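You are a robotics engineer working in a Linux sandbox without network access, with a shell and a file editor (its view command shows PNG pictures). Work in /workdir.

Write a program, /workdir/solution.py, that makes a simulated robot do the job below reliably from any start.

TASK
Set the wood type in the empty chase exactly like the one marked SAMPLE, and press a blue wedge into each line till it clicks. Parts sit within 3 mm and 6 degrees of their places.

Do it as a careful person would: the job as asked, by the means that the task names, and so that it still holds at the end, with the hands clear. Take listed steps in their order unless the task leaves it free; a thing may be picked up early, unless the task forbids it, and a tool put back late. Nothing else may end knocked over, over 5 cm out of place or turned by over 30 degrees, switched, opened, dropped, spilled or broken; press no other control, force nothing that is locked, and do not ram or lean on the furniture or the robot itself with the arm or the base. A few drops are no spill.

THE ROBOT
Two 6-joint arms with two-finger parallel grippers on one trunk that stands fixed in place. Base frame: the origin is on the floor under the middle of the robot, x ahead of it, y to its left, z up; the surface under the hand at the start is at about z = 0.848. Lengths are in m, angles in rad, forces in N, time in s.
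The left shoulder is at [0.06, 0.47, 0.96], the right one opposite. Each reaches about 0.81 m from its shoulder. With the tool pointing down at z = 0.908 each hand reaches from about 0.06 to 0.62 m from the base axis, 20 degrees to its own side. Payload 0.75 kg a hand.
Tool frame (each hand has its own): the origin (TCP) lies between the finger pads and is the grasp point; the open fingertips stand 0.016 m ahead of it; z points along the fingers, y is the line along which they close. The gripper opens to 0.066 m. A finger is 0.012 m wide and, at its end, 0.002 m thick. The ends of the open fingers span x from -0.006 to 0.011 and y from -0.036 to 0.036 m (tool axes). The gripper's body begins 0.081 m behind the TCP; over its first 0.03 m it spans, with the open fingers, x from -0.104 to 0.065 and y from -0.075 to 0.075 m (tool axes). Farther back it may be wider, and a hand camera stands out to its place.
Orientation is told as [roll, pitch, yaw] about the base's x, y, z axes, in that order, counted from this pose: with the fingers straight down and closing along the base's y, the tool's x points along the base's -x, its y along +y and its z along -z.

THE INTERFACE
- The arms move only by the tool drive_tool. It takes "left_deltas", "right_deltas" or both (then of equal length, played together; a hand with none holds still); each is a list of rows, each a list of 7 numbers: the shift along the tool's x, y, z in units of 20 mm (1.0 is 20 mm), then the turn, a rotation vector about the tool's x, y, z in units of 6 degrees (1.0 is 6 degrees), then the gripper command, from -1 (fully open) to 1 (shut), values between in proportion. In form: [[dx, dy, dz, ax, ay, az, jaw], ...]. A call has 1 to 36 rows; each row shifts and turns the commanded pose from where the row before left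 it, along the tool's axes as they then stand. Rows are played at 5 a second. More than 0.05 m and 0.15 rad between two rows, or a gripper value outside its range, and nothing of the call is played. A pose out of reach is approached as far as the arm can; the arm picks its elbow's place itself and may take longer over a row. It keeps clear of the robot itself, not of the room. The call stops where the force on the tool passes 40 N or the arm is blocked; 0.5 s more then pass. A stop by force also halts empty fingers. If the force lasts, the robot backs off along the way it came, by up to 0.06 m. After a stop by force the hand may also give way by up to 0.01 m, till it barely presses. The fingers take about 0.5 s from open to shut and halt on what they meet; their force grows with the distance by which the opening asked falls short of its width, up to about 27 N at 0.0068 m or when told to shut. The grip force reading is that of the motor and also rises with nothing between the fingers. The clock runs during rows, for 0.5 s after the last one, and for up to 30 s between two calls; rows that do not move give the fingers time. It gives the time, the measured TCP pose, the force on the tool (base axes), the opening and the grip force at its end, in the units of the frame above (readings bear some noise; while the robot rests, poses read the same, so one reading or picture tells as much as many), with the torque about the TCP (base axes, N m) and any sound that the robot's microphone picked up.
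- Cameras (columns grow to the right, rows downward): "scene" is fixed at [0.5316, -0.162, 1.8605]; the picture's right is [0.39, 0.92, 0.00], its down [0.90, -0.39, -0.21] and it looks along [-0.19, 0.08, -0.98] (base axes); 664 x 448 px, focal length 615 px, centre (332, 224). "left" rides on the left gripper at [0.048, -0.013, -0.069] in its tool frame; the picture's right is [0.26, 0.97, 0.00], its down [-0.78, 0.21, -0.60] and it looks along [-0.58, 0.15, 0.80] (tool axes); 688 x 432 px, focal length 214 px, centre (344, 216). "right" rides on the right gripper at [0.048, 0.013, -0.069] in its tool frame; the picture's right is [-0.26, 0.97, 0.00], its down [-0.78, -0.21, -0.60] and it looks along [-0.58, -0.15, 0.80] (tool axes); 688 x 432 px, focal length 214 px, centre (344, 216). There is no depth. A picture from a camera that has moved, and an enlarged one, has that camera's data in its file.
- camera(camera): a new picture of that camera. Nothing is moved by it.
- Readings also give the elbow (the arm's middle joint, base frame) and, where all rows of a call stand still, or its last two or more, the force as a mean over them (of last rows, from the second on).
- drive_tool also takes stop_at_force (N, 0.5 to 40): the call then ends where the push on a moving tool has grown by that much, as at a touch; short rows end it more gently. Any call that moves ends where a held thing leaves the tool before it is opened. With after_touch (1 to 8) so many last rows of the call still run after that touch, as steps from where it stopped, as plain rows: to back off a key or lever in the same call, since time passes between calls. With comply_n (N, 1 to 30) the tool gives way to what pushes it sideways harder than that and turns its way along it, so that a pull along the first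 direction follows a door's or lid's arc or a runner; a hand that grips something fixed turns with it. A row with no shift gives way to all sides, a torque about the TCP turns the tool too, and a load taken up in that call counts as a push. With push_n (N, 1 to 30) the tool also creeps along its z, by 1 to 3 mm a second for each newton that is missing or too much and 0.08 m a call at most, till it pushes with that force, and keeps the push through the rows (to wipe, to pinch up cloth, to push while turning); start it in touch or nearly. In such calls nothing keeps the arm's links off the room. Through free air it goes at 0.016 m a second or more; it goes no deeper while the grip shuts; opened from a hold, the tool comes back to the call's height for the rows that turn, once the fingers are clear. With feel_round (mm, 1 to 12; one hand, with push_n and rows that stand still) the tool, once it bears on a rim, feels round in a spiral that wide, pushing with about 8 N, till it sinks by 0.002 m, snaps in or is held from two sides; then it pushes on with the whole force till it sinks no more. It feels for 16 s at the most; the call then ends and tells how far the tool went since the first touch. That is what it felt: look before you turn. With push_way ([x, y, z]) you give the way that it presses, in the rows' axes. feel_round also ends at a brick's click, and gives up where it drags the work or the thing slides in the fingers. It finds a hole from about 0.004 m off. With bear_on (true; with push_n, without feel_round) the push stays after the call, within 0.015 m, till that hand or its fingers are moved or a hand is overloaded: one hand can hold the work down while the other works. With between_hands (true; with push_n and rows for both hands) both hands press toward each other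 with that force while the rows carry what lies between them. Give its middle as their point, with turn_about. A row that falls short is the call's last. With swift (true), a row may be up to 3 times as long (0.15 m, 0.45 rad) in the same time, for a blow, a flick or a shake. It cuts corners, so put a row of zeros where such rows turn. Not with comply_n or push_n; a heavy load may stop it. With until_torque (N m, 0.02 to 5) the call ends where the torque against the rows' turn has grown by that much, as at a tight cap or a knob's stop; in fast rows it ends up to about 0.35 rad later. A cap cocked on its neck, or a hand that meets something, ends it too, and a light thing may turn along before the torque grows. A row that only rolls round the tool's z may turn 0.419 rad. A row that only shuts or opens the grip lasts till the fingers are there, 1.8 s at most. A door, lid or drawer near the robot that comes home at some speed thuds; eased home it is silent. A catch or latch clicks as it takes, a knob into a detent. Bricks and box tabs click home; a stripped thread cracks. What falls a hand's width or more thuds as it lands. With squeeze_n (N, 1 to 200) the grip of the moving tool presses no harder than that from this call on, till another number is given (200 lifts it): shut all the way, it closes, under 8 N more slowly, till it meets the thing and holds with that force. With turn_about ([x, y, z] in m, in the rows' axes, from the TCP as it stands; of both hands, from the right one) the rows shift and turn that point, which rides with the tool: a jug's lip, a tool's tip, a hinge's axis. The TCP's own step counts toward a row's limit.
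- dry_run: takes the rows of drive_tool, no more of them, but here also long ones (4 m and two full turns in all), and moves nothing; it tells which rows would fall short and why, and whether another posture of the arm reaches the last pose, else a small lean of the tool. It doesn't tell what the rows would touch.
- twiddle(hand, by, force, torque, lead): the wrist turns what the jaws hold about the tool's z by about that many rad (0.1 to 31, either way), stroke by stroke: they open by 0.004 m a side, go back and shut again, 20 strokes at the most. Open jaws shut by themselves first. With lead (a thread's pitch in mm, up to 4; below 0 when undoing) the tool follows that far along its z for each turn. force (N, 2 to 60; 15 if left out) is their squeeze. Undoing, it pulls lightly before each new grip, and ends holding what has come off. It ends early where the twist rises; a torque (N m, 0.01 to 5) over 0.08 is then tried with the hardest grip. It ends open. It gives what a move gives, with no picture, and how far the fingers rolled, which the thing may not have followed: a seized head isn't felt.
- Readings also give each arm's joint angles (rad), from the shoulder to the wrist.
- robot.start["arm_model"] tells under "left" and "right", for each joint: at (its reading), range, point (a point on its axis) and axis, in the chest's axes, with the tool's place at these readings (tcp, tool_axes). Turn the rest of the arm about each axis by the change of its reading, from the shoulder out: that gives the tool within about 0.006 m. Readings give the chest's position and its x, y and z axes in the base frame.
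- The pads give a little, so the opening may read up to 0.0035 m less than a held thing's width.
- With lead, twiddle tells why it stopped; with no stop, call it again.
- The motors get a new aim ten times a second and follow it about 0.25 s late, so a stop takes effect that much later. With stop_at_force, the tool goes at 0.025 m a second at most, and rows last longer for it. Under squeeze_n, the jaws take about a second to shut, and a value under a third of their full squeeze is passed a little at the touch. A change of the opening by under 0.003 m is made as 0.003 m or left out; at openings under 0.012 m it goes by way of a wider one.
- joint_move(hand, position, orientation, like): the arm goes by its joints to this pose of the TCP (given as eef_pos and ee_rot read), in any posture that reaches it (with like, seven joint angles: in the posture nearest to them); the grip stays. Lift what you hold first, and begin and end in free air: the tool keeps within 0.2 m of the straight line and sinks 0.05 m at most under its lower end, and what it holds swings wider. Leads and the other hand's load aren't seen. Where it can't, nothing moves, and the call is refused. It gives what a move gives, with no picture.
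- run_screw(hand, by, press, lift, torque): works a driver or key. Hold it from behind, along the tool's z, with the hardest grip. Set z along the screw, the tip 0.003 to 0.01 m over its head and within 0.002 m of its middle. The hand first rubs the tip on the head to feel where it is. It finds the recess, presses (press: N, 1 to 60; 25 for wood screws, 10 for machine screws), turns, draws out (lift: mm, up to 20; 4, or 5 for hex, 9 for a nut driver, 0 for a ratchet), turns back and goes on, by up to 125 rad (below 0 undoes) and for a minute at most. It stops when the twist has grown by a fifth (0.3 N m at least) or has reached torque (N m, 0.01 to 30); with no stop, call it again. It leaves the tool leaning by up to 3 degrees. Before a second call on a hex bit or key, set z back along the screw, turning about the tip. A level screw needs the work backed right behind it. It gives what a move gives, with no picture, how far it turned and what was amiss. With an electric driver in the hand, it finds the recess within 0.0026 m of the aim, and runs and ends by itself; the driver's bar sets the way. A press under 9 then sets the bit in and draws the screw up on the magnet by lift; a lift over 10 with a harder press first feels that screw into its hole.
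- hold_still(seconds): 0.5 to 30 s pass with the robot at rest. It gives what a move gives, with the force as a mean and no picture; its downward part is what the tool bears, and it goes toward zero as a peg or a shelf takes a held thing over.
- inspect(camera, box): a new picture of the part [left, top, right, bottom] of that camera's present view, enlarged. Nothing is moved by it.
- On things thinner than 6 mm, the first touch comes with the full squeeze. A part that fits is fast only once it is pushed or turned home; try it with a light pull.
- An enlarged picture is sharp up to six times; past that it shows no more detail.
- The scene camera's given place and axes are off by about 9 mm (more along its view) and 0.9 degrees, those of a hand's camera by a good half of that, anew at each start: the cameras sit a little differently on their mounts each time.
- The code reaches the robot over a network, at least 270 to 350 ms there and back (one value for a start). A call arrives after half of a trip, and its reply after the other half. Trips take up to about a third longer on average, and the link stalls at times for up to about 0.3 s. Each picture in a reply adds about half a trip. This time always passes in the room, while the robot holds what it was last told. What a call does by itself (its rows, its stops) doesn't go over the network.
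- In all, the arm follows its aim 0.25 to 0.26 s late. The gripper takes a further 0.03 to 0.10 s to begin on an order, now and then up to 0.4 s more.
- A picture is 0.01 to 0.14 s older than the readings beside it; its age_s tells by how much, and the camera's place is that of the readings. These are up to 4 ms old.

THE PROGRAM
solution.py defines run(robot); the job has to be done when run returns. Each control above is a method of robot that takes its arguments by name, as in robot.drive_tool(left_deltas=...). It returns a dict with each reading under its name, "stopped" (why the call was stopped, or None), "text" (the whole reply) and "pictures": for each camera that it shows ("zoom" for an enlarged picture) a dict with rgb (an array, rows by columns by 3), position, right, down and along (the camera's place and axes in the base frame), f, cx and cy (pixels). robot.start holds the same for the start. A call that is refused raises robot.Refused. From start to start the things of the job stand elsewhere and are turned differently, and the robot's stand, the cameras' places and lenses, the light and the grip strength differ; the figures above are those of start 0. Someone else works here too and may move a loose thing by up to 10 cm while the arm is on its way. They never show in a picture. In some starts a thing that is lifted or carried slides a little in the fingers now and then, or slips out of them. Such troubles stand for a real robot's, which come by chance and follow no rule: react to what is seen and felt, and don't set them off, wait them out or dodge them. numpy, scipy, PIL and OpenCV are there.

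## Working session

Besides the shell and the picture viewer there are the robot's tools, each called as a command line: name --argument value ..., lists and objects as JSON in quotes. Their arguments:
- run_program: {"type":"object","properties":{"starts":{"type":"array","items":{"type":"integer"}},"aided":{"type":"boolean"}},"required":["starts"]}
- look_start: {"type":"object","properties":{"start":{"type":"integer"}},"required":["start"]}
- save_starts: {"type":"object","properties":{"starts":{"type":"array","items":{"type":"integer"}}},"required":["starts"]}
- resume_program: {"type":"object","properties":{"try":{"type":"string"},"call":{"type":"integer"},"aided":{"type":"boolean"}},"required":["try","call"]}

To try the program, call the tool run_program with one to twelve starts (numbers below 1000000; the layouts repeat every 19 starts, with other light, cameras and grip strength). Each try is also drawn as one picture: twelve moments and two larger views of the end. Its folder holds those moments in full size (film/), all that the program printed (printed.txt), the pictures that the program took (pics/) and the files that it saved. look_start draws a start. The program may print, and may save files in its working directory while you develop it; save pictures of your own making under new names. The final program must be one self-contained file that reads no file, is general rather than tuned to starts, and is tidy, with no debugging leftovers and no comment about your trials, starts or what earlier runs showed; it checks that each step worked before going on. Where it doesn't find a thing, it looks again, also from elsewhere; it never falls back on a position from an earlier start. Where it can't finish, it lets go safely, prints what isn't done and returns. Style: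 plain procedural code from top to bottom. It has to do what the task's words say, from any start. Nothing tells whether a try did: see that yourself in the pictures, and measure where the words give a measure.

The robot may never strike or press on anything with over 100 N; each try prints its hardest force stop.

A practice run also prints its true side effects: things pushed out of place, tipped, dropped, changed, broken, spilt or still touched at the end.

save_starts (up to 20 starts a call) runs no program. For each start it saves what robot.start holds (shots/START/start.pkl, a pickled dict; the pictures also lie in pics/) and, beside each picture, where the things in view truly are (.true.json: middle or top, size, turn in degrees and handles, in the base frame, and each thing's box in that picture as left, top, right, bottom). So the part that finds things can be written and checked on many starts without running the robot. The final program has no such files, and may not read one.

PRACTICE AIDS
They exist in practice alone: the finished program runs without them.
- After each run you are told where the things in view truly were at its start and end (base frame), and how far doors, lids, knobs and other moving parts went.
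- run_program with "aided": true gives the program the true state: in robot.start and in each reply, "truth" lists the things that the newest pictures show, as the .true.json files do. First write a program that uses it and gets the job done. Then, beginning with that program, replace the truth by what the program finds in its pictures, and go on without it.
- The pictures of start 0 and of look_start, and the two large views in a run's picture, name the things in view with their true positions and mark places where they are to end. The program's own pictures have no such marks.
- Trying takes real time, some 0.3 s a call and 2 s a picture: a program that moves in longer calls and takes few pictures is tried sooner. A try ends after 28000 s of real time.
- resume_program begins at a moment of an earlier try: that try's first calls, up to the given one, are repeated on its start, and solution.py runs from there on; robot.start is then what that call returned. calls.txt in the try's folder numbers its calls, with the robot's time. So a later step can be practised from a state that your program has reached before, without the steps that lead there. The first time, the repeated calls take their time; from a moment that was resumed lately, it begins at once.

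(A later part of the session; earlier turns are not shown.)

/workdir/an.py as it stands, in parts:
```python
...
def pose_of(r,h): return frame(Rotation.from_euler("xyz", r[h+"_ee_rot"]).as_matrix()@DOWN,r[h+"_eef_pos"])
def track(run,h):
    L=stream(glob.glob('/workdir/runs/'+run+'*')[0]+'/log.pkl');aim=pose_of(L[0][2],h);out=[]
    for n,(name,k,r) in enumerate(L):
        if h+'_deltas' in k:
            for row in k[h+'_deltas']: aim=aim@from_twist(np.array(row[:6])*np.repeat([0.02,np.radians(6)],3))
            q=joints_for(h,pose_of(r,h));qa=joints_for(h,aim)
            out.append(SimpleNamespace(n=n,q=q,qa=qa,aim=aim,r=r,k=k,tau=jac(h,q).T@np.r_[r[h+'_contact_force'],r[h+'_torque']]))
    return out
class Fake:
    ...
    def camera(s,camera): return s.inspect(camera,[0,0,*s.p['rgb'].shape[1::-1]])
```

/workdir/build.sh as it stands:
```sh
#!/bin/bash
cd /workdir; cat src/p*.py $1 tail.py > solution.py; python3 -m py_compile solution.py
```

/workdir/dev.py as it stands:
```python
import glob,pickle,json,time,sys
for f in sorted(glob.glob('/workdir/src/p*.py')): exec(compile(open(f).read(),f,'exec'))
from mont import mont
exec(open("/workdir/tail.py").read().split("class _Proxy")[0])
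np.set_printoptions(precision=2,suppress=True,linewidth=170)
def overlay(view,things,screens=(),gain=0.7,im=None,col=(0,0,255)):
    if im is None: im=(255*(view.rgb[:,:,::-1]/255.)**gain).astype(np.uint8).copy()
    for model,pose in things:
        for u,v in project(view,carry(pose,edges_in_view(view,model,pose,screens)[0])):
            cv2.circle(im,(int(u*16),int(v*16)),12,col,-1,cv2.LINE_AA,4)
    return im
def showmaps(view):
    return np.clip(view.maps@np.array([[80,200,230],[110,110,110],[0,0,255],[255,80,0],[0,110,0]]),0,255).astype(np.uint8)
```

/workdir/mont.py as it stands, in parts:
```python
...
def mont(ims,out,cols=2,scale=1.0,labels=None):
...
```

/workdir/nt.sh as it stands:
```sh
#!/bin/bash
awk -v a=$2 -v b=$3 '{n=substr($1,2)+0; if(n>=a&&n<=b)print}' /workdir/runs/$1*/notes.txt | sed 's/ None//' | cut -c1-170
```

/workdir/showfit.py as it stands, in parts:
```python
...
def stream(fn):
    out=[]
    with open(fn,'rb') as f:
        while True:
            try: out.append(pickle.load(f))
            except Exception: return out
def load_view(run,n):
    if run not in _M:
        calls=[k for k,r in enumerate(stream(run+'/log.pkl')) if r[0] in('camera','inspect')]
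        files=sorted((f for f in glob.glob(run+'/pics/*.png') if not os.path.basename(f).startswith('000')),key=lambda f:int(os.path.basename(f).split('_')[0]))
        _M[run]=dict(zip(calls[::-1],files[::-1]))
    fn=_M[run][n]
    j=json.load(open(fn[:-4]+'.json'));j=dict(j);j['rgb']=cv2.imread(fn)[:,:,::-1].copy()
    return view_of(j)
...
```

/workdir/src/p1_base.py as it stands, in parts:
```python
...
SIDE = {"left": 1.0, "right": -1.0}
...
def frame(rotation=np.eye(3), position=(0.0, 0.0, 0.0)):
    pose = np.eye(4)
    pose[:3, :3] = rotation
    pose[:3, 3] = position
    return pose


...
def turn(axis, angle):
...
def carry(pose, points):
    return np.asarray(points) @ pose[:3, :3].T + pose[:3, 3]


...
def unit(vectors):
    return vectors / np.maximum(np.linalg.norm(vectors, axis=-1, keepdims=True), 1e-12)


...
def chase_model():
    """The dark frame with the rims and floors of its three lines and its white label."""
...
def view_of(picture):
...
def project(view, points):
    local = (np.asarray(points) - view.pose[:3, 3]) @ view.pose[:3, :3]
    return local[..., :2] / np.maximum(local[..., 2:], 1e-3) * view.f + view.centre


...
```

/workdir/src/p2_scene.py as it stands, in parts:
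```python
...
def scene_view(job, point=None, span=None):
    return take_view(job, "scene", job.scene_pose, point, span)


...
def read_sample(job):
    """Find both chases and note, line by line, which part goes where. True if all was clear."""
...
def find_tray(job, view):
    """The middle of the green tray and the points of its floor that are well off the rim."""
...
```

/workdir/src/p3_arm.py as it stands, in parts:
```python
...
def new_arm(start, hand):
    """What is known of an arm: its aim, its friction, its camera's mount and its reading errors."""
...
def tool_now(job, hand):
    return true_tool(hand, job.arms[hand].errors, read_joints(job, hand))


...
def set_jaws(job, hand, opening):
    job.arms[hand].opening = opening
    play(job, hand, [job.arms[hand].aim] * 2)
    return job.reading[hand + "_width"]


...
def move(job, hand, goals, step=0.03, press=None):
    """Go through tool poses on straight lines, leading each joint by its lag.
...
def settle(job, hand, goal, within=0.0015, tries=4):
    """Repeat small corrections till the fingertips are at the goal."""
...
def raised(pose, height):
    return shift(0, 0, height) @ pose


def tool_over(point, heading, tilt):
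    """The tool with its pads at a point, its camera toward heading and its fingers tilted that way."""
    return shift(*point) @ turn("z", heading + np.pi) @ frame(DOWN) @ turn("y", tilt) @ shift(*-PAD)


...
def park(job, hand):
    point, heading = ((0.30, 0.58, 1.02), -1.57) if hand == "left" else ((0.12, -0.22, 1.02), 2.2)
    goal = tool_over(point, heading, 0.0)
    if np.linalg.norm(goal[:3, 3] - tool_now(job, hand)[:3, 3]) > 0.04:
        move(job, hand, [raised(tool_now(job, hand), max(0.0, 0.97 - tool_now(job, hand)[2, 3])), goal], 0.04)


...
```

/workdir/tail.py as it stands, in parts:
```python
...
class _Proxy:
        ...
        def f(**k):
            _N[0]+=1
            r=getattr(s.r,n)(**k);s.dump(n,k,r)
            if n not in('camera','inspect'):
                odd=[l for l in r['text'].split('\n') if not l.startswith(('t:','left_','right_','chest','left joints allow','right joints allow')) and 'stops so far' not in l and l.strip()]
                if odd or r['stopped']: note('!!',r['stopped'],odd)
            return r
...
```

View /workdir/v/f.png

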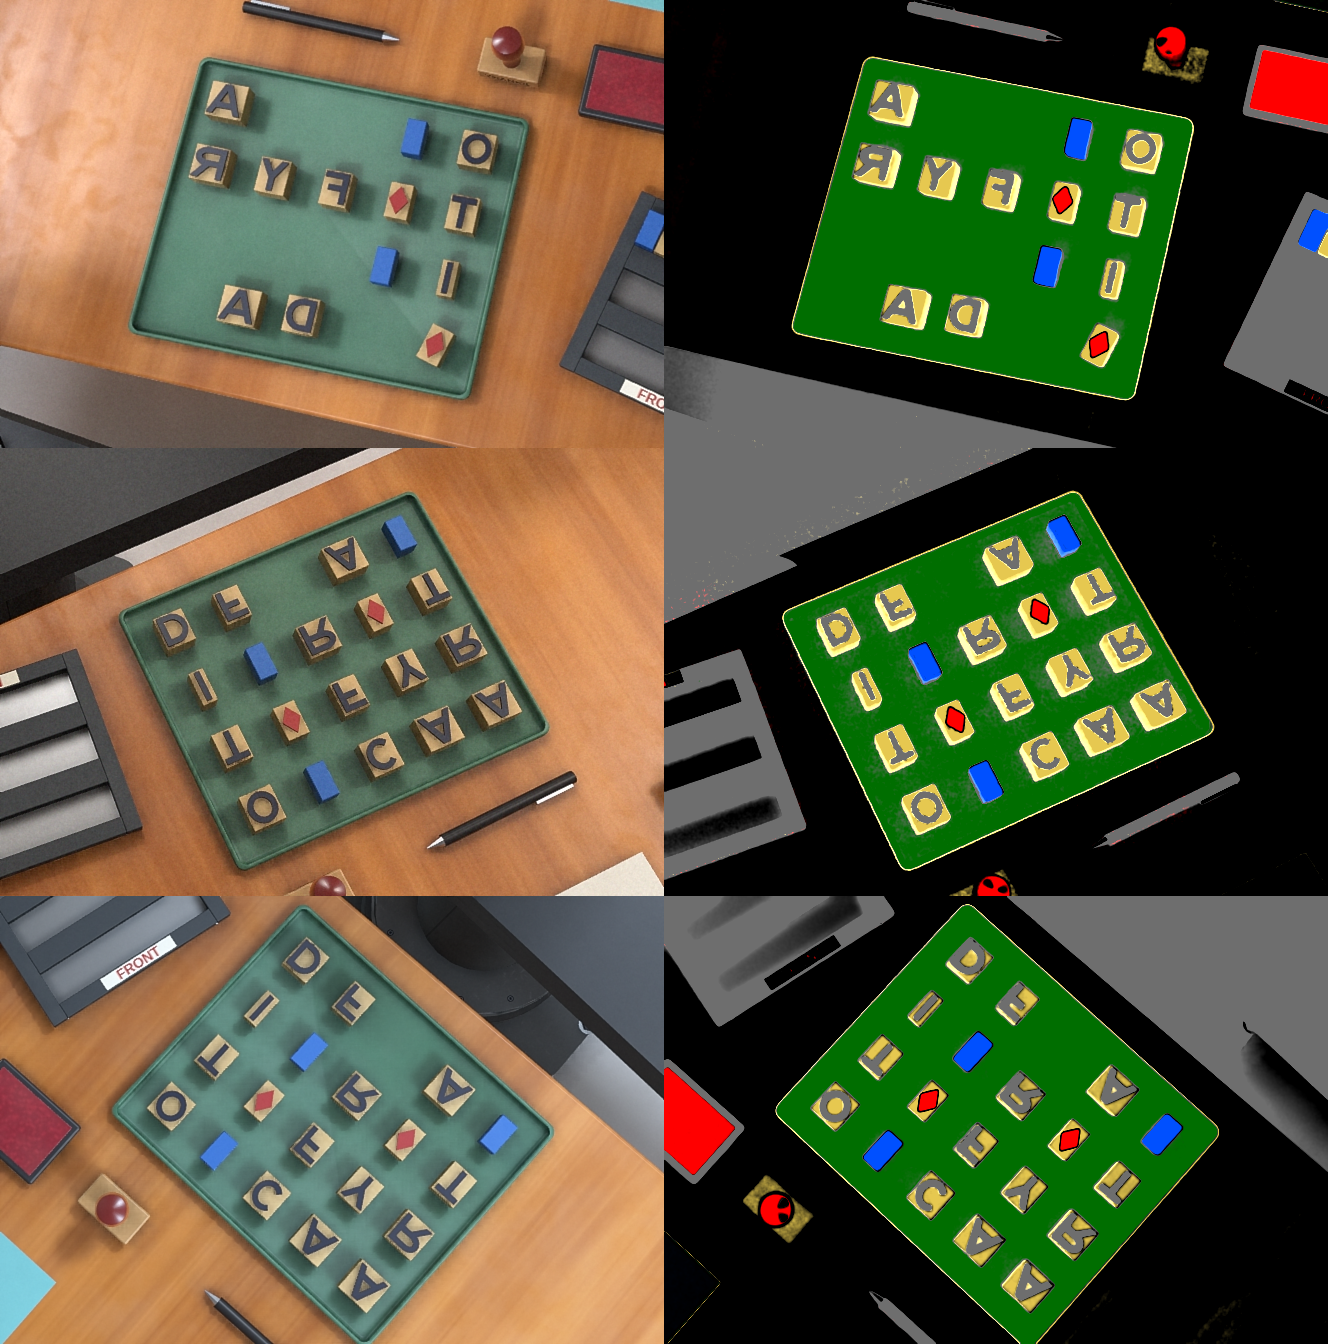

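```bash
cd /workdir && grep -c snap runs/010_start{2,3,5}/notes.txt; sed -n 318,326p runs/010_start2/calls.txt | cut -c1-150; cat > mkx.py <<'E'
exec(open('an.py').read())
run,n,nref=sys.argv[1],int(sys.argv[2]),int(sys.argv[3])
T=track(run,'right');a=[t for t in T if t.n<=n][-1];ref=[t for t in T if t.n<=nref][-1]
open('x.py','w').write('''
def run(robot):
    hand="right"
    arm=SimpleNamespace(aim=np.array(%r),opening=0.042,lag=np.zeros((6, 10)), lag_doubt=np.tile(np.eye(10), (6, 1, 1)),errors=np.zeros(16))
    job=SimpleNamespace(robot=robot,reading=robot.start,clicks=0,arms={hand:arm})
    ref=np.array(%r)
    set_jaws(job,hand,0.0)
    top=raised(ref,0.009)
    move(job,hand,[raised(top,0.012)],0.008);settle(job,hand,raised(top,0.010))
    for force in (0,3,6,9,12,15,18,21,24):
        ok=move(job,hand,[raised(top,-0.001)],0.003,press=force)
        print(force,np.round((tool_now(job,hand)[:3,3]-ref[:3,3])*1e3,1),job.reading[hand+"_contact_force"],job.clicks,ok)
        if job.clicks or not ok: break
    move(job,hand,[raised(top,0.03)],0.008)
    robot.camera(camera=hand)
'''%(a.aim.tolist(),pose_of(ref.r,'right').tolist()))
E
python3 mkx.py 010_start2 322 320 && ./build.sh x.py
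```

```text
runs/010_start2/notes.txt:0
runs/010_start3/notes.txt:0
runs/010_start5/notes.txt:3
318 505.2 s drive_tool
319 506.5 s drive_tool
320 507.9 s drive_tool
321 510.1 s drive_tool
322 511.8 s drive_tool
323 512.1 s inspect
324 512.8 s inspect
325 516.6 s drive_tool
326 516.9 s camera
```

resume_program --try "010_start2" --call 322

```text
start 2: the program ran to its end; ended at 542 s after 14 calls; force stops 1, the hardest at 40 N; side effects: none; picture: runs/011_start2/film.png
truly, at the start (base frame, m): empty type chase middle [0.436, -0.095, 0.86], turned -96.0 degrees; letter c block middle [0.5, 0.235, 0.867], turned -83.0 degrees; letter r block middle [0.389, 0.221, 0.867], turned -83.0 degrees; letter a block middle [0.486, 0.342, 0.867], turned -83.0 degrees; letter f block middle [0.444, 0.228, 0.867], turned -83.0 degrees; letter t block middle [0.375, 0.328, 0.867], turned -83.0 degrees; diamond ornament block middle [0.451, 0.175, 0.867], turned -83.0 degrees; letter f block middle [0.34, 0.16, 0.867], turned -83.0 degrees; letter a block middle [0.493, 0.289, 0.867], turned -83.0 degrees; letter i block middle [0.403, 0.114, 0.867], turned -83.0 degrees; letter r block middle [0.43, 0.335, 0.867], turned -83.0 degrees; diamond ornament block middle [0.382, 0.274, 0.867], turned -83.0 degrees; letter t block middle [0.458, 0.121, 0.867], turned -83.0 degrees; letter o block middle [0.514, 0.128, 0.867], turned -83.0 degrees; letter d block middle [0.347, 0.107, 0.867], turned -83.0 degrees; letter a block middle [0.326, 0.267, 0.867], turned -83.0 degrees
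truly, at the end (base frame, m): empty type chase middle [0.437, -0.094, 0.86], turned -96.0 degrees; letter c block middle [0.482, -0.162, 0.868], turned -96.0 degrees; letter r block middle [0.485, -0.134, 0.868], turned -96.0 degrees; letter a block middle [0.486, 0.342, 0.867], turned -83.0 degrees; letter f block middle [0.444, 0.228, 0.867], turned -83.0 degrees; letter t block middle [0.494, -0.054, 0.868], turned -96.0 degrees; diamond ornament block middle [0.451, 0.174, 0.867], turned -83.0 degrees; letter f block middle [0.491, -0.077, 0.868], turned -96.0 degrees; letter a block middle [0.488, -0.104, 0.868], turned -96.0 degrees; letter i block middle [0.403, 0.114, 0.867], turned -83.0 degrees; letter r block middle [0.43, 0.335, 0.867], turned -83.0 degrees; diamond ornament block middle [0.382, 0.274, 0.867], turned -83.0 degrees; letter t block middle [0.458, 0.121, 0.867], turned -83.0 degrees; letter o block middle [0.514, 0.128, 0.867], turned -83.0 degrees; letter d block middle [0.336, 0.217, 0.867], turned -82.0 degrees; letter a block middle [0.326, 0.267, 0.867], turned -83.0 degrees
0 [ 1.2  6.  42.3] [-3.5, -3.9, 3.2] 0 True
3 [-1.1  1.2 27.7] [-17.8, -13.5, -2.2] 0 True
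6 [-0.4  2.  21.7] [-1.0, 0.0, 4.2] 0 True
9 [-0.2  0.3 13.7] [4.8, 4.3, 4.7] 0 True
12 [-1.1 -1.5 11.4] [-4.5, -5.6, 8.2] 0 True
15 [-0.1 -0.3 10.9] [3.9, 2.0, 13.3] 1 True
```

```bash
cd /workdir && cat > t6.py <<'E'
exec(open('an.py').read())
T=track('010_start2','right')
for t in T:
    if 316<=t.n<=327: print(t.n,(t.qa-t.q)*1e3,np.array(t.r['right_eef_pos'])*1e3,t.aim[:3,3]*1e3)
print()
for t in track('011_start2','right'): print(t.n,len(t.k['right_deltas']),(t.qa-t.q)*1e3,np.array(t.r['right_eef_pos'])*1e3,t.aim[:3,3]*1e3,t.r['right_contact_force'])
E
python3 t6.py
```

```text
316 [  1.05  42.35  29.05 -22.75  -0.91  12.09] [491.7 -40.5 878.3] [483.85 -50.54 841.56]
317 [  5.84  60.74  34.92 -24.26   7.15  10.92] [491.8 -40.4 878.2] [477.56 -51.86 828.25]
318 [  5.61  78.95  41.43 -27.37  10.12  11.11] [491.8 -40.5 878.2] [473.94 -55.55 815.23]
319 [  5.38  96.35  49.12 -31.89  12.7   13.55] [491.7 -40.2 878.2] [469.99 -59.32 802.37]
320 [  5.44  96.35  49.12 -36.36  12.75  16.89] [491.7 -40.2 878.2] [470.31 -59.92 802.13]
321 [  3.97  96.28  50.3  -36.25  11.53  16.94] [491.1 -39.5 878.5] [470.31 -59.92 802.13]
322 [  7.01  76.93  23.46 -29.99  26.38  13.75] [492.8 -41.9 915.8] [479.29 -52.75 858.66]
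325 [-65.74  96.77 -33.4   84.91  92.05 -92.14] [ 121.3 -234.  1008.2] [ 118.99 -239.23  995.72]

1 2 [-0.63  0.36  7.19  0.37 -5.12 -2.19] [493.  -41.3 918.1] [492.8 -42.1 915.6] [-4.8, -2.8, -7.1]
2 4 [-2.29 10.17 15.7   8.07 -6.8  -5.18] [503.2 -33.1 956.8] [502.03 -34.62 945.56] [16.8, 12.8, 2.2]
3 8 [ 4.25 44.39 12.97 -3.54  4.19  1.92] [495.9 -34.8 953.8] [490.7  -36.16 921.34] [3.3, 2.4, 3.6]
4 7 [ 2.82 47.    7.94  0.97  0.31 -3.89] [493.3 -38.5 943.5] [489.37 -39.26 912.1 ] [1.1, 1.7, 4.6]
5 6 [-2.26 44.06  2.42  2.01 -6.78 -4.02] [494.6 -34.8 942.7] [495.07 -36.14 915.45] [-9.1, -7.9, 0.1]
6 6 [ 1.2  47.94  7.2   1.75  6.52 -1.92] [495.6 -39.1 936.1] [491.04 -41.14 904.06] [3.7, 3.3, 4.2]
7 18 [ 0.03 43.68  8.75 -0.09 -2.84 -6.12] [492.9 -34.2 920.5] [489.91 -36.77 890.88] [-3.5, -3.9, 3.2]
8 13 [-3.23 39.01  8.59  2.71 -5.47 -5.39] [490.6 -39.  905.9] [488.99 -42.53 879.74] [-17.8, -13.5, -2.2]
9 8 [-1.04 42.62  9.63 -1.83 -4.14  3.34] [491.3 -38.2 899.9] [488.25 -42.05 870.83] [-1.0, 0.0, 4.2]
10 6 [-0.68 44.79 12.39 -3.45 -1.16 -0.09] [491.5 -39.9 891.9] [486.87 -44.9  860.41] [4.8, 4.3, 4.7]
11 3 [ 0.83 56.77 15.53  3.91 -6.3  -8.25] [490.6 -41.7 889.6] [483.86 -46.01 850.68] [-4.5, -5.6, 8.2]
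12 3 [ 1.94 68.08 20.3  -5.04  2.94 -4.94] [491.6 -40.5 889.1] [481.45 -48.02 840.84] [3.9, 2.0, 13.3]
13 6 [ 0.29 -4.26  7.58 -0.38 -4.82 -1.43] [493.1 -41.6 945.2] [492.62 -42.06 945.25] [-2.8, -1.4, -7.7]
```

```bash
cd /workdir && ./nt.sh 010_start3 385 440 | grep -v "stops so" | grep -vE "squarish|doubtful"; python3 showfit.py 010_start3 405 421 434 435 482 514
```

```text
#387 survey 11 [425.5 -154.8] -84.15 0.86
#387 STEP right 31.75 [415.3 98.1] [427.3 -172.3] cost 0.58 tilt 30.00 True
#389 sight right 31.75 blur 2.24 [-0.7 0.1 1.2 6.9 1.5 3.0] 0.99 0.97
#393 at grasp True [0.5 1.1 0.8 0.8 -2.0 -3.5]
#394 shut 29.00 30.00 30.00
#396 held right 31.75 [-0.7 -0.9 0.8 -2.0 57.8 6.9] 0.85 0.93
#398 sight right 179.10 blur 2.09 [-0.1 -0.9 1.3 -14.9 1.1 -7.8] 0.89 0.98
#399 held right 31.75 [0.9 -0.4 -1.0 -4.0 12.1 9.5] 0.92 0.90
#400 hover [7.2 -2.7 16.7 140.2 0.7 -0.7] (12.40 6.40 -3.60)
#401 dip [7.6 -2.3 4.1 140.2 0.7 -1.0] (0.60 -1.00 7.50)
#402 wall [7.4 -1.3 4.6 139.1 4.3 -7.7] (17.70 8.00 -4.30)
#403 level [8.0 -0.8 3.2 9.5 3.9 0.3] (-12.70 -5.90 0.80)
#404 slid [-0.4 -0.9 1.5 5.4 8.1 -4.4] (2.30 0.20 8.20)
#407 sight right 179.10 blur 2.07 [-0.1 0.2 0.1 -1.1 -1.9 0.4] 0.91 0.99
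#408 sight right 31.75 blur 2.06 [1.3 0.4 -0.4 -1.6 1.2 3.2] 1.00 0.94
#408 RESULT [0.7 0.2 -0.2 -1.3 1.2 2.9]
#413 survey 10 [425.5 -154.8] -84.16 0.85
#413 STEP right 13.50 [465.3 35.4] [425.1 -150.4] cost 0.27 tilt 25.00 True
#415 sight right 13.50 blur 2.18 [-0.7 -0.9 -0.4 17.1 2.3 18.4] 0.98 0.98
#420 at grasp True [-0.5 -0.3 -0.0 0.6 -2.3 0.2]
#421 shut 29.00 30.00 29.90
#423 held right 13.50 [0.4 -0.5 -0.9 1.7 6.3 -7.1] 0.98 0.91
#425 sight right 179.10 blur 2.08 [-0.1 -0.8 0.9 -16.5 1.5 -9.2] 0.93 0.99
#426 held right 13.50 [-0.1 -0.5 -0.2 3.0 -12.4 -7.3] 0.98 0.84
#427 hover [8.6 -2.8 16.3 137.5 -1.4 -0.3] (12.60 7.30 -3.10)
#428 dip [9.0 -2.6 5.7 142.8 6.1 3.3] (-0.40 0.20 6.40)
#429 wall [7.7 -1.2 5.4 141.0 5.4 -6.8] (10.20 6.10 -7.60)
#430 level [8.8 -0.7 2.9 5.4 2.8 -0.0] (-12.10 -6.10 -0.50)
#431 slid [3.3 -0.6 3.3 8.6 9.7 7.7] (0.40 1.30 6.00)
#434 sight right 179.10 blur 2.06 [-0.0 0.0 -0.0 -0.2 0.2 1.2] 0.94 0.99
#435 sight right 13.50 blur 2.05 [6.8 0.4 0.3 0.1 -1.0 15.3] 0.55 0.74
#440 survey 9 [425.2 -155.0] -84.11 0.84
#440 STEP left 29.75 [546.3 243.6] [468.9 35.4] cost 0.36 tilt 20.00 False
```

View /workdir/v/f.png

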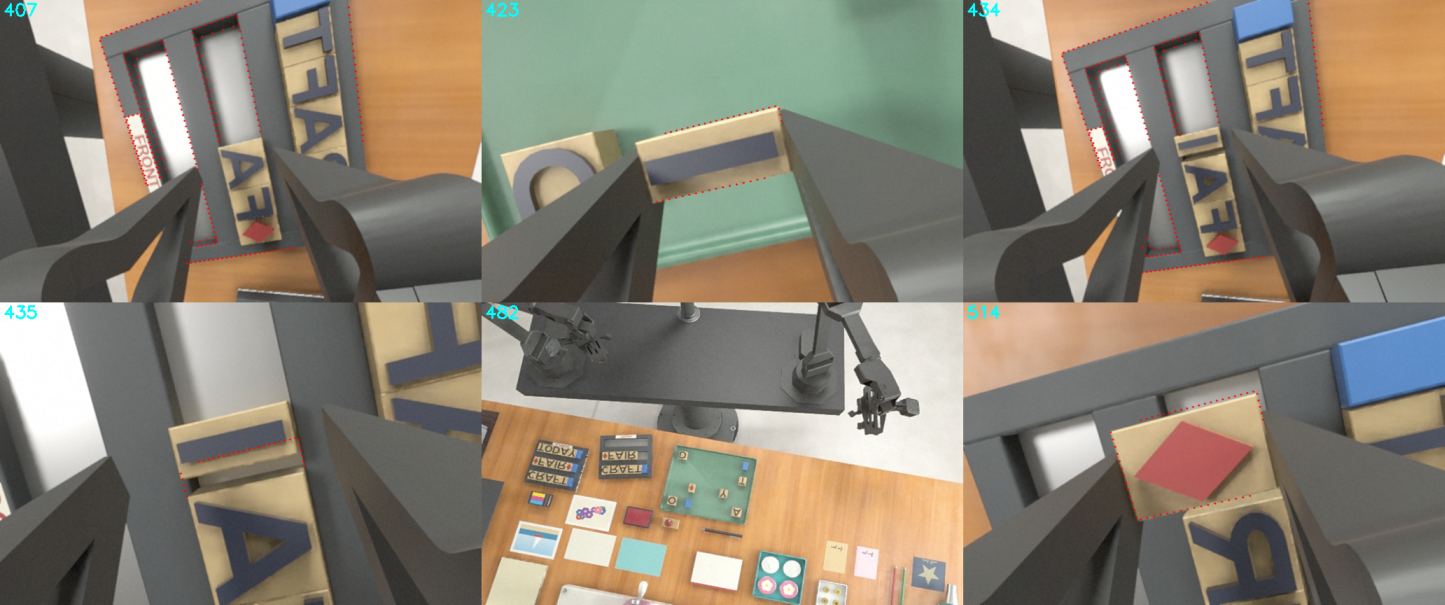

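```bash
cd /workdir && cat > x.py <<'E'
def run(robot):
    job = SimpleNamespace(robot=robot, reading=robot.start, clicks=0, frame=chase_model(), table=0.85, loose=[], upright=None, lines=[],
                          scene_pose=view_of(robot.start["pictures"]["scene"]).pose,
                          arms={hand: new_arm(robot.start, hand) for hand in SIDE})
    for hand in SIDE: park(job, hand)
    global survey
    survey=lambda job:None
    read_sample(job)
    middle,_=find_tray(job,scene_view(job))
    scene_view(job,middle,0.38)
    R=job.scene_pose[:3,:3]
    for i in (-1,0,1):
        for j in (-1,0,1):
            scene_view(job,middle+unit(R[:,0]*[1,1,0])*0.14*i+unit(R[:,1]*[1,1,0])*0.115*j,0.15)
    hand="right"
    job.arms[hand].opening=0.03
    # tool x-z plane level, straight under the scene camera
    z=unit(np.array([0.5,0.85,0.]));y=np.array([0,0,1.]);T=frame(np.column_stack([np.cross(y,z),y,z]),(0.45,0.02,1.15))
    move(job,hand,[tool_over((0.35,-0.15,1.1),0.8,0.5),T],0.04)
    scene_view(job,carry(tool_now(job,hand),[0,0,-0.08]),0.3)
    move(job,hand,[T@turn("z",np.pi/2)],0.04)
    scene_view(job,carry(tool_now(job,hand),[0,0,-0.08]),0.3)
E
./build.sh x.py
```

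```text
(no output)
```

run_program --starts '[7,8,9,11,12,13,14,15,16,17]'

```text
start 7: the program ran to its end; ended at 52 s after 26 calls; force stops 0; side effects: none; picture: runs/012_start7/film.png
truly, at the start (base frame, m): empty type chase middle [0.401, -0.188, 0.867], turned -93.0 degrees; letter c block middle [0.504, 0.115, 0.874], turned -88.0 degrees; letter r block middle [0.393, 0.112, 0.874], turned -88.0 degrees; letter a block middle [0.501, 0.223, 0.874], turned -88.0 degrees; letter f block middle [0.449, 0.113, 0.874], turned -88.0 degrees; letter t block middle [0.389, 0.22, 0.874], turned -88.0 degrees; diamond ornament block middle [0.45, 0.059, 0.874], turned -88.0 degrees; letter f block middle [0.338, 0.056, 0.874], turned -88.0 degrees; letter a block middle [0.503, 0.169, 0.874], turned -88.0 degrees; letter i block middle [0.396, 0.004, 0.874], turned -88.0 degrees; letter r block middle [0.445, 0.221, 0.874], turned -88.0 degrees; diamond ornament block middle [0.391, 0.166, 0.874], turned -88.0 degrees; letter t block middle [0.452, 0.005, 0.874], turned -88.0 degrees; letter o block middle [0.508, 0.007, 0.874], turned -88.0 degrees; letter d block middle [0.34, 0.002, 0.874], turned -88.0 degrees; letter a block middle [0.335, 0.164, 0.874], turned -88.0 degrees
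truly, at the end (base frame, m): empty type chase middle [0.401, -0.188, 0.867], turned -93.0 degrees; letter c block middle [0.504, 0.115, 0.874], turned -88.0 degrees; letter r block middle [0.393, 0.112, 0.874], turned -88.0 degrees; letter a block middle [0.501, 0.223, 0.874], turned -88.0 degrees; letter f block middle [0.449, 0.113, 0.874], turned -88.0 degrees; letter t block middle [0.389, 0.22, 0.874], turned -88.0 degrees; diamond ornament block middle [0.45, 0.059, 0.874], turned -88.0 degrees; letter f block middle [0.338, 0.056, 0.874], turned -88.0 degrees; letter a block middle [0.503, 0.169, 0.874], turned -88.0 degrees; letter i block middle [0.396, 0.004, 0.874], turned -88.0 degrees; letter r block middle [0.445, 0.221, 0.874], turned -88.0 degrees; diamond ornament block middle [0.391, 0.166, 0.874], turned -88.0 degrees; letter t block middle [0.452, 0.005, 0.874], turned -88.0 degrees; letter o block middle [0.508, 0.007, 0.874], turned -88.0 degrees; letter d block middle [0.34, 0.002, 0.874], turned -88.0 degrees; letter a block middle [0.335, 0.164, 0.874], turned -88.0 degrees

start 8: the program ran to its end; ended at 50 s after 26 calls; force stops 0; side effects: none; picture: runs/012_start8/film.png
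truly, at the start (base frame, m): empty type chase middle [0.47, -0.186, 0.864], turned -95.0 degrees; letter c block middle [0.51, 0.094, 0.872], turned -83.0 degrees; letter r block middle [0.399, 0.081, 0.872], turned -83.0 degrees; letter a block middle [0.497, 0.201, 0.872], turned -83.0 degrees; letter f block middle [0.455, 0.087, 0.872], turned -83.0 degrees; letter t block middle [0.386, 0.188, 0.872], turned -83.0 degrees; diamond ornament block middle [0.461, 0.034, 0.872], turned -83.0 degrees; letter f block middle [0.35, 0.02, 0.872], turned -83.0 degrees; letter a block middle [0.504, 0.147, 0.872], turned -83.0 degrees; letter i block middle [0.412, -0.027, 0.872], turned -83.0 degrees; letter r block middle [0.442, 0.194, 0.872], turned -83.0 degrees; diamond ornament block middle [0.392, 0.134, 0.872], turned -83.0 degrees; letter t block middle [0.467, -0.02, 0.872], turned -83.0 degrees; letter o block middle [0.523, -0.013, 0.872], turned -83.0 degrees; letter d block middle [0.356, -0.033, 0.872], turned -83.0 degrees; letter a block middle [0.337, 0.127, 0.872], turned -83.0 degrees
truly, at the end (base frame, m): empty type chase middle [0.47, -0.186, 0.864], turned -95.0 degrees; letter c block middle [0.51, 0.094, 0.872], turned -83.0 degrees; letter r block middle [0.399, 0.081, 0.872], turned -83.0 degrees; letter a block middle [0.497, 0.201, 0.872], turned -83.0 degrees; letter f block middle [0.455, 0.087, 0.872], turned -83.0 degrees; letter t block middle [0.386, 0.188, 0.872], turned -83.0 degrees; diamond ornament block middle [0.461, 0.034, 0.872], turned -83.0 degrees; letter f block middle [0.35, 0.02, 0.872], turned -83.0 degrees; letter a block middle [0.504, 0.147, 0.872], turned -83.0 degrees; letter i block middle [0.412,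 -0.027, 0.872], turned -83.0 degrees; letter r block middle [0.442, 0.194, 0.872], turned -83.0 degrees; diamond ornament block middle [0.392, 0.134, 0.872], turned -83.0 degrees; letter t block middle [0.467, -0.02, 0.872], turned -83.0 degrees; letter o block middle [0.523, -0.013, 0.872], turned -83.0 degrees; letter d block middle [0.356, -0.033, 0.872], turned -83.0 degrees; letter a block middle [0.337, 0.127, 0.872], turned -83.0 degrees

start 9: the program ran to its end; ended at 49 s after 26 calls; force stops 0; side effects: none; picture: runs/012_start9/film.png
truly, at the start (base frame, m): empty type chase middle [0.455, -0.119, 0.856], turned -103.0 degrees; letter c block middle [0.553, 0.174, 0.863], turned -93.0 degrees; letter r block middle [0.442, 0.18, 0.863], turned -93.0 degrees; letter a block middle [0.559, 0.282, 0.863], turned -93.0 degrees; letter f block middle [0.498, 0.177, 0.863], turned -93.0 degrees; letter t block middle [0.447, 0.288, 0.863], turned -93.0 degrees; diamond ornament block middle [0.495, 0.123, 0.863], turned -93.0 degrees; letter f block middle [0.383, 0.129, 0.863], turned -93.0 degrees; letter a block middle [0.556, 0.228, 0.863], turned -93.0 degrees; letter i block middle [0.436, 0.072, 0.863], turned -93.0 degrees; letter r block middle [0.503, 0.285, 0.863], turned -93.0 degrees; diamond ornament block middle [0.444, 0.234, 0.863], turned -93.0 degrees; letter t block middle [0.492, 0.069, 0.863], turned -93.0 degrees; letter o block middle [0.548, 0.066, 0.863], turned -93.0 degrees; letter d block middle [0.38, 0.075, 0.863], turned -93.0 degrees; letter a block middle [0.388, 0.237, 0.863], turned -93.0 degrees
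truly, at the end (base frame, m): empty type chase middle [0.455, -0.119, 0.856], turned -103.0 degrees; letter c block middle [0.553, 0.174, 0.863], turned -93.0 degrees; letter r block middle [0.442, 0.18, 0.863], turned -93.0 degrees; letter a block middle [0.559, 0.282, 0.863], turned -93.0 degrees; letter f block middle [0.498, 0.177, 0.863], turned -93.0 degrees; letter t block middle [0.447, 0.288, 0.863], turned -93.0 degrees; diamond ornament block middle [0.495, 0.123, 0.863], turned -93.0 degrees; letter f block middle [0.383, 0.129, 0.863], turned -93.0 degrees; letter a block middle [0.556, 0.228, 0.863], turned -93.0 degrees; letter i block middle [0.436, 0.072, 0.863], turned -93.0 degrees; letter r block middle [0.503, 0.285, 0.863], turned -93.0 degrees; diamond ornament block middle [0.444, 0.234, 0.863], turned -93.0 degrees; letter t block middle [0.492, 0.069, 0.863], turned -93.0 degrees; letter o block middle [0.548, 0.066, 0.863], turned -93.0 degrees; letter d block middle [0.38, 0.075, 0.863], turned -93.0 degrees; letter a block middle [0.388, 0.237, 0.863], turned -93.0 degrees

start 11: the program ran to its end; ended at 51 s after 26 calls; force stops 0; side effects: none; picture: runs/012_start11/film.png
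truly, at the start (base frame, m): empty type chase middle [0.478, -0.219, 0.853], turned -80.0 degrees; letter c block middle [0.512, 0.102, 0.861], turned -83.0 degrees; letter r block middle [0.401, 0.089, 0.861], turned -83.0 degrees; letter a block middle [0.499, 0.21, 0.861], turned -83.0 degrees; letter f block middle [0.457, 0.096, 0.861], turned -83.0 degrees; letter t block middle [0.388, 0.196, 0.861], turned -83.0 degrees; diamond ornament block middle [0.463, 0.042, 0.861], turned -83.0 degrees; letter f block middle [0.352, 0.029, 0.861], turned -83.0 degrees; letter a block middle [0.506, 0.156, 0.861], turned -83.0 degrees; letter i block middle [0.414, -0.018, 0.861], turned -83.0 degrees; letter r block middle [0.444, 0.203, 0.861], turned -83.0 degrees; diamond ornament block middle [0.395, 0.143, 0.861], turned -83.0 degrees; letter t block middle [0.47, -0.012, 0.861], turned -83.0 degrees; letter o block middle [0.525, -0.005, 0.861], turned -83.0 degrees; letter d block middle [0.358, -0.025, 0.861], turned -83.0 degrees; letter a block middle [0.339, 0.136, 0.861], turned -83.0 degrees
truly, at the end (base frame, m): empty type chase middle [0.478, -0.219, 0.853], turned -80.0 degrees; letter c block middle [0.512, 0.102, 0.861], turned -83.0 degrees; letter r block middle [0.401, 0.089, 0.861], turned -83.0 degrees; letter a block middle [0.499, 0.21, 0.861], turned -83.0 degrees; letter f block middle [0.457, 0.096, 0.861], turned -83.0 degrees; letter t block middle [0.388, 0.196, 0.861], turned -83.0 degrees; diamond ornament block middle [0.463, 0.042, 0.861], turned -83.0 degrees; letter f block middle [0.352, 0.029, 0.861], turned -83.0 degrees; letter a block middle [0.506, 0.156, 0.861], turned -83.0 degrees; letter i block middle [0.414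, -0.018, 0.861], turned -83.0 degrees; letter r block middle [0.444, 0.203, 0.861], turned -83.0 degrees; diamond ornament block middle [0.395, 0.143, 0.861], turned -83.0 degrees; letter t block middle [0.47, -0.012, 0.861], turned -83.0 degrees; letter o block middle [0.525, -0.005, 0.861], turned -83.0 degrees; letter d block middle [0.358, -0.025, 0.861], turned -83.0 degrees; letter a block middle [0.339, 0.136, 0.861], turned -83.0 degrees

start 12: the program ran to its end; ended at 52 s after 26 calls; force stops 0; side effects: none; picture: runs/012_start12/film.png
truly, at the start (base frame, m): empty type chase middle [0.426, -0.096, 0.863], turned -99.0 degrees; letter c block middle [0.536, 0.171, 0.871], turned -94.0 degrees; letter r block middle [0.424, 0.178, 0.871], turned -94.0 degrees; letter a block middle [0.543, 0.279, 0.871], turned -94.0 degrees; letter f block middle [0.48, 0.175, 0.871], turned -94.0 degrees; letter t block middle [0.431, 0.286, 0.871], turned -94.0 degrees; diamond ornament block middle [0.477, 0.121, 0.871], turned -94.0 degrees; letter f block middle [0.365, 0.128, 0.871], turned -94.0 degrees; letter a block middle [0.539, 0.225, 0.871], turned -94.0 degrees; letter i block middle [0.417, 0.07, 0.871], turned -94.0 degrees; letter r block middle [0.487, 0.282, 0.871], turned -94.0 degrees; diamond ornament block middle [0.428, 0.232, 0.871], turned -94.0 degrees; letter t block middle [0.473, 0.067, 0.871], turned -94.0 degrees; letter o block middle [0.529, 0.063, 0.871], turned -94.0 degrees; letter d block middle [0.361, 0.074, 0.871], turned -94.0 degrees; letter a block middle [0.372, 0.236, 0.871], turned -94.0 degrees
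truly, at the end (base frame, m): empty type chase middle [0.426, -0.096, 0.863], turned -99.0 degrees; letter c block middle [0.536, 0.171, 0.871], turned -94.0 degrees; letter r block middle [0.424, 0.178, 0.871], turned -94.0 degrees; letter a block middle [0.543, 0.279, 0.871], turned -94.0 degrees; letter f block middle [0.48, 0.175, 0.871], turned -94.0 degrees; letter t block middle [0.431, 0.286, 0.871], turned -94.0 degrees; diamond ornament block middle [0.477, 0.121, 0.871], turned -94.0 degrees; letter f block middle [0.365, 0.128, 0.871], turned -94.0 degrees; letter a block middle [0.539, 0.225, 0.871], turned -94.0 degrees; letter i block middle [0.417, 0.07, 0.871], turned -94.0 degrees; letter r block middle [0.487, 0.282, 0.871], turned -94.0 degrees; diamond ornament block middle [0.428, 0.232, 0.871], turned -94.0 degrees; letter t block middle [0.473, 0.067, 0.871], turned -94.0 degrees; letter o block middle [0.529, 0.063, 0.871], turned -94.0 degrees; letter d block middle [0.361, 0.074, 0.871], turned -94.0 degrees; letter a block middle [0.372, 0.236, 0.871], turned -94.0 degrees

start 13: the program ran to its end; ended at 49 s after 26 calls; force stops 0; side effects: none; picture: runs/012_start13/film.png
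truly, at the start (base frame, m): empty type chase middle [0.386, -0.207, 0.866], turned -102.0 degrees; letter c block middle [0.47, 0.066, 0.873], turned -94.0 degrees; letter r block middle [0.358, 0.075, 0.873], turned -94.0 degrees; letter a block middle [0.478, 0.174, 0.873], turned -94.0 degrees; letter f block middle [0.414, 0.07, 0.873], turned -94.0 degrees; letter t block middle [0.366, 0.182, 0.873], turned -94.0 degrees; diamond ornament block middle [0.41, 0.017, 0.873], turned -94.0 degrees; letter f block middle [0.298, 0.025, 0.873], turned -94.0 degrees; letter a block middle [0.474, 0.12, 0.873], turned -94.0 degrees; letter i block middle [0.35, -0.033, 0.873], turned -94.0 degrees; letter r block middle [0.422, 0.178, 0.873], turned -94.0 degrees; diamond ornament block middle [0.362, 0.128, 0.873], turned -94.0 degrees; letter t block middle [0.406, -0.037, 0.873], turned -94.0 degrees; letter o block middle [0.461, -0.042, 0.873], turned -94.0 degrees; letter d block middle [0.294, -0.029, 0.873], turned -94.0 degrees; letter a block middle [0.306, 0.133, 0.873], turned -94.0 degrees
truly, at the end (base frame, m): empty type chase middle [0.386, -0.207, 0.866], turned -102.0 degrees; letter c block middle [0.47, 0.066, 0.873], turned -94.0 degrees; letter r block middle [0.358, 0.075, 0.873], turned -94.0 degrees; letter a block middle [0.478, 0.174, 0.873], turned -94.0 degrees; letter f block middle [0.414, 0.07, 0.873], turned -94.0 degrees; letter t block middle [0.366, 0.182, 0.873], turned -94.0 degrees; diamond ornament block middle [0.41, 0.017, 0.873], turned -94.0 degrees; letter f block middle [0.298, 0.025, 0.873], turned -94.0 degrees; letter a block middle [0.474, 0.12, 0.873], turned -94.0 degrees; letter i block middle [0.35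, -0.033, 0.873], turned -94.0 degrees; letter r block middle [0.422, 0.178, 0.873], turned -94.0 degrees; diamond ornament block middle [0.362, 0.128, 0.873], turned -94.0 degrees; letter t block middle [0.406, -0.037, 0.873], turned -94.0 degrees; letter o block middle [0.461, -0.042, 0.873], turned -94.0 degrees; letter d block middle [0.294, -0.029, 0.873], turned -94.0 degrees; letter a block middle [0.306, 0.133, 0.873], turned -94.0 degrees

start 14: the program ran to its end; ended at 49 s after 26 calls; force stops 0; side effects: none; picture: runs/012_start14/film.png
truly, at the start (base frame, m): empty type chase middle [0.428, -0.195, 0.854], turned -95.0 degrees; letter c block middle [0.504, 0.091, 0.861], turned -85.0 degrees; letter r block middle [0.392, 0.081, 0.861], turned -85.0 degrees; letter a block middle [0.494, 0.199, 0.861], turned -85.0 degrees; letter f block middle [0.448, 0.086, 0.861], turned -85.0 degrees; letter t block middle [0.382, 0.188, 0.861], turned -85.0 degrees; diamond ornament block middle [0.453, 0.032, 0.861], turned -85.0 degrees; letter f block middle [0.342, 0.022, 0.861], turned -85.0 degrees; letter a block middle [0.499, 0.145, 0.861], turned -85.0 degrees; letter i block middle [0.402, -0.027, 0.861], turned -85.0 degrees; letter r block middle [0.438, 0.194, 0.861], turned -85.0 degrees; diamond ornament block middle [0.387, 0.135, 0.861], turned -85.0 degrees; letter t block middle [0.458, -0.021, 0.861], turned -85.0 degrees; letter o block middle [0.514, -0.016, 0.861], turned -85.0 degrees; letter d block middle [0.347, -0.032, 0.861], turned -85.0 degrees; letter a block middle [0.332, 0.129, 0.861], turned -85.0 degrees
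truly, at the end (base frame, m): empty type chase middle [0.428, -0.195, 0.854], turned -95.0 degrees; letter c block middle [0.504, 0.091, 0.861], turned -85.0 degrees; letter r block middle [0.392, 0.081, 0.861], turned -85.0 degrees; letter a block middle [0.494, 0.199, 0.861], turned -85.0 degrees; letter f block middle [0.448, 0.086, 0.861], turned -85.0 degrees; letter t block middle [0.382, 0.188, 0.861], turned -85.0 degrees; diamond ornament block middle [0.453, 0.032, 0.861], turned -85.0 degrees; letter f block middle [0.342, 0.022, 0.861], turned -85.0 degrees; letter a block middle [0.499, 0.145, 0.861], turned -85.0 degrees; letter i block middle [0.402, -0.027, 0.861], turned -85.0 degrees; letter r block middle [0.438, 0.194, 0.861], turned -85.0 degrees; diamond ornament block middle [0.387, 0.135, 0.861], turned -85.0 degrees; letter t block middle [0.458, -0.021, 0.861], turned -85.0 degrees; letter o block middle [0.514, -0.016, 0.861], turned -85.0 degrees; letter d block middle [0.347, -0.032, 0.861], turned -85.0 degrees; letter a block middle [0.332, 0.129, 0.861], turned -85.0 degrees

start 15: the program ran to its end; ended at 50 s after 26 calls; force stops 0; side effects: none; picture: runs/012_start15/film.png
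truly, at the start (base frame, m): empty type chase middle [0.389, -0.164, 0.861], turned -85.0 degrees; letter c block middle [0.503, 0.164, 0.869], turned -87.0 degrees; letter r block middle [0.392, 0.158, 0.869], turned -87.0 degrees; letter a block middle [0.498, 0.271, 0.869], turned -87.0 degrees; letter f block middle [0.447, 0.161, 0.869], turned -87.0 degrees; letter t block middle [0.386, 0.266, 0.869], turned -87.0 degrees; diamond ornament block middle [0.45, 0.107, 0.869], turned -87.0 degrees; letter f block middle [0.338, 0.101, 0.869], turned -87.0 degrees; letter a block middle [0.501, 0.218, 0.869], turned -87.0 degrees; letter i block middle [0.397, 0.05, 0.869], turned -87.0 degrees; letter r block middle [0.442, 0.269, 0.869], turned -87.0 degrees; diamond ornament block middle [0.389, 0.212, 0.869], turned -87.0 degrees; letter t block middle [0.453, 0.053, 0.869], turned -87.0 degrees; letter o block middle [0.509, 0.056, 0.869], turned -87.0 degrees; letter d block middle [0.341, 0.047, 0.869], turned -87.0 degrees; letter a block middle [0.333, 0.209, 0.869], turned -87.0 degrees
truly, at the end (base frame, m): empty type chase middle [0.389, -0.164, 0.861], turned -85.0 degrees; letter c block middle [0.503, 0.164, 0.869], turned -87.0 degrees; letter r block middle [0.392, 0.158, 0.869], turned -87.0 degrees; letter a block middle [0.498, 0.271, 0.869], turned -87.0 degrees; letter f block middle [0.447, 0.161, 0.869], turned -87.0 degrees; letter t block middle [0.386, 0.266, 0.869], turned -87.0 degrees; diamond ornament block middle [0.45, 0.107, 0.869], turned -87.0 degrees; letter f block middle [0.338, 0.101, 0.869], turned -87.0 degrees; letter a block middle [0.501, 0.218, 0.869], turned -87.0 degrees; letter i block middle [0.397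, 0.05, 0.869], turned -87.0 degrees; letter r block middle [0.442, 0.269, 0.869], turned -87.0 degrees; diamond ornament block middle [0.389, 0.212, 0.869], turned -87.0 degrees; letter t block middle [0.453, 0.053, 0.869], turned -87.0 degrees; letter o block middle [0.509, 0.056, 0.869], turned -87.0 degrees; letter d block middle [0.341, 0.047, 0.869], turned -87.0 degrees; letter a block middle [0.333, 0.209, 0.869], turned -87.0 degrees

start 16: the program ran to its end; ended at 47 s after 26 calls; force stops 0; side effects: none; picture: runs/012_start16/film.png
truly, at the start (base frame, m): empty type chase middle [0.46, -0.143, 0.849], turned -87.0 degrees; letter c block middle [0.56, 0.137, 0.856], turned -87.0 degrees; letter r block middle [0.448, 0.13, 0.856], turned -87.0 degrees; letter a block middle [0.554, 0.245, 0.856], turned -87.0 degrees; letter f block middle [0.504, 0.134, 0.856], turned -87.0 degrees; letter t block middle [0.442, 0.238, 0.856], turned -87.0 degrees; diamond ornament block middle [0.507, 0.08, 0.856], turned -87.0 degrees; letter f block middle [0.396, 0.073, 0.856], turned -87.0 degrees; letter a block middle [0.557, 0.191, 0.856], turned -87.0 degrees; letter i block middle [0.455, 0.023, 0.856], turned -87.0 degrees; letter r block middle [0.498, 0.241, 0.856], turned -87.0 degrees; diamond ornament block middle [0.445, 0.184, 0.856], turned -87.0 degrees; letter t block middle [0.511, 0.026, 0.856], turned -87.0 degrees; letter o block middle [0.566, 0.029, 0.856], turned -87.0 degrees; letter d block middle [0.399, 0.019, 0.856], turned -87.0 degrees; letter a block middle [0.389, 0.181, 0.856], turned -87.0 degrees
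truly, at the end (base frame, m): empty type chase middle [0.46, -0.143, 0.849], turned -87.0 degrees; letter c block middle [0.56, 0.137, 0.856], turned -87.0 degrees; letter r block middle [0.448, 0.13, 0.856], turned -87.0 degrees; letter a block middle [0.554, 0.245, 0.856], turned -87.0 degrees; letter f block middle [0.504, 0.134, 0.856], turned -87.0 degrees; letter t block middle [0.442, 0.238, 0.856], turned -87.0 degrees; diamond ornament block middle [0.507, 0.08, 0.856], turned -87.0 degrees; letter f block middle [0.396, 0.073, 0.856], turned -87.0 degrees; letter a block middle [0.557, 0.191, 0.856], turned -87.0 degrees; letter i block middle [0.455, 0.023, 0.856], turned -87.0 degrees; letter r block middle [0.498, 0.241, 0.856], turned -87.0 degrees; diamond ornament block middle [0.445, 0.184, 0.856], turned -87.0 degrees; letter t block middle [0.511, 0.026, 0.856], turned -87.0 degrees; letter o block middle [0.566, 0.029, 0.856], turned -87.0 degrees; letter d block middle [0.399, 0.019, 0.856], turned -87.0 degrees; letter a block middle [0.389, 0.181, 0.856], turned -87.0 degrees

start 17: the program ran to its end; ended at 46 s after 26 calls; force stops 0; side effects: none; picture: runs/012_start17/film.png
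truly, at the start (base frame, m): empty type chase middle [0.418, -0.202, 0.866], turned -88.0 degrees; letter c block middle [0.478, 0.088, 0.874], turned -89.0 degrees; letter r block middle [0.366, 0.086, 0.874], turned -89.0 degrees; letter a block middle [0.476, 0.196, 0.874], turned -89.0 degrees; letter f block middle [0.422, 0.087, 0.874], turned -89.0 degrees; letter t block middle [0.364, 0.194, 0.874], turned -89.0 degrees; diamond ornament block middle [0.423, 0.033, 0.874], turned -89.0 degrees; letter f block middle [0.311, 0.031, 0.874], turned -89.0 degrees; letter a block middle [0.477, 0.142, 0.874], turned -89.0 degrees; letter i block middle [0.368, -0.022, 0.874], turned -89.0 degrees; letter r block middle [0.42, 0.195, 0.874], turned -89.0 degrees; diamond ornament block middle [0.365, 0.14, 0.874], turned -89.0 degrees; letter t block middle [0.424, -0.021, 0.874], turned -89.0 degrees; letter o block middle [0.48, -0.02, 0.874], turned -89.0 degrees; letter d block middle [0.312, -0.023, 0.874], turned -89.0 degrees; letter a block middle [0.309, 0.139, 0.874], turned -89.0 degrees
truly, at the end (base frame, m): empty type chase middle [0.418, -0.202, 0.866], turned -88.0 degrees; letter c block middle [0.478, 0.088, 0.874], turned -89.0 degrees; letter r block middle [0.366, 0.086, 0.874], turned -89.0 degrees; letter a block middle [0.476, 0.196, 0.874], turned -89.0 degrees; letter f block middle [0.422, 0.087, 0.874], turned -89.0 degrees; letter t block middle [0.364, 0.194, 0.874], turned -89.0 degrees; diamond ornament block middle [0.423, 0.033, 0.874], turned -89.0 degrees; letter f block middle [0.311, 0.031, 0.874], turned -89.0 degrees; letter a block middle [0.477, 0.142, 0.874], turned -89.0 degrees; letter i block middle [0.368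, -0.022, 0.874], turned -89.0 degrees; letter r block middle [0.42, 0.195, 0.874], turned -89.0 degrees; diamond ornament block middle [0.365, 0.14, 0.874], turned -89.0 degrees; letter t block middle [0.424, -0.021, 0.874], turned -89.0 degrees; letter o block middle [0.48, -0.02, 0.874], turned -89.0 degrees; letter d block middle [0.312, -0.023, 0.874], turned -89.0 degrees; letter a block middle [0.309, 0.139, 0.874], turned -89.0 degrees
```

```bash
cd /workdir && cat > t5.py <<'E'
exec(open('an.py').read())
ims=[]
for run in ('012_start7',):
  run=glob.glob('runs/'+run)[0];L=stream(run+'/log.pkl')
  for n in (24,26):
    v=load_view(run,n);T=pose_of(L[n-1][2],'right');im=overlay(v,[])
    pts=[(x,0,z) for x in np.arange(-0.12,0.081,0.02) for z in np.arange(-0.16,0.021,0.02)] if n==24 else [(0,x,z) for x in np.arange(-0.08,0.081,0.02) for z in np.arange(-0.16,0.021,0.02)]
    for p,(u,w) in zip(pts,project(v,carry(T,pts))): cv2.circle(im,(int(u),int(w)),3 if np.abs(p).sum()<1e-6 else 1,(0,0,255),-1)
    ims.append(im)
mont(ims,'v/f.png',2)
E
python3 t5.py
```

```text
(no output)
```

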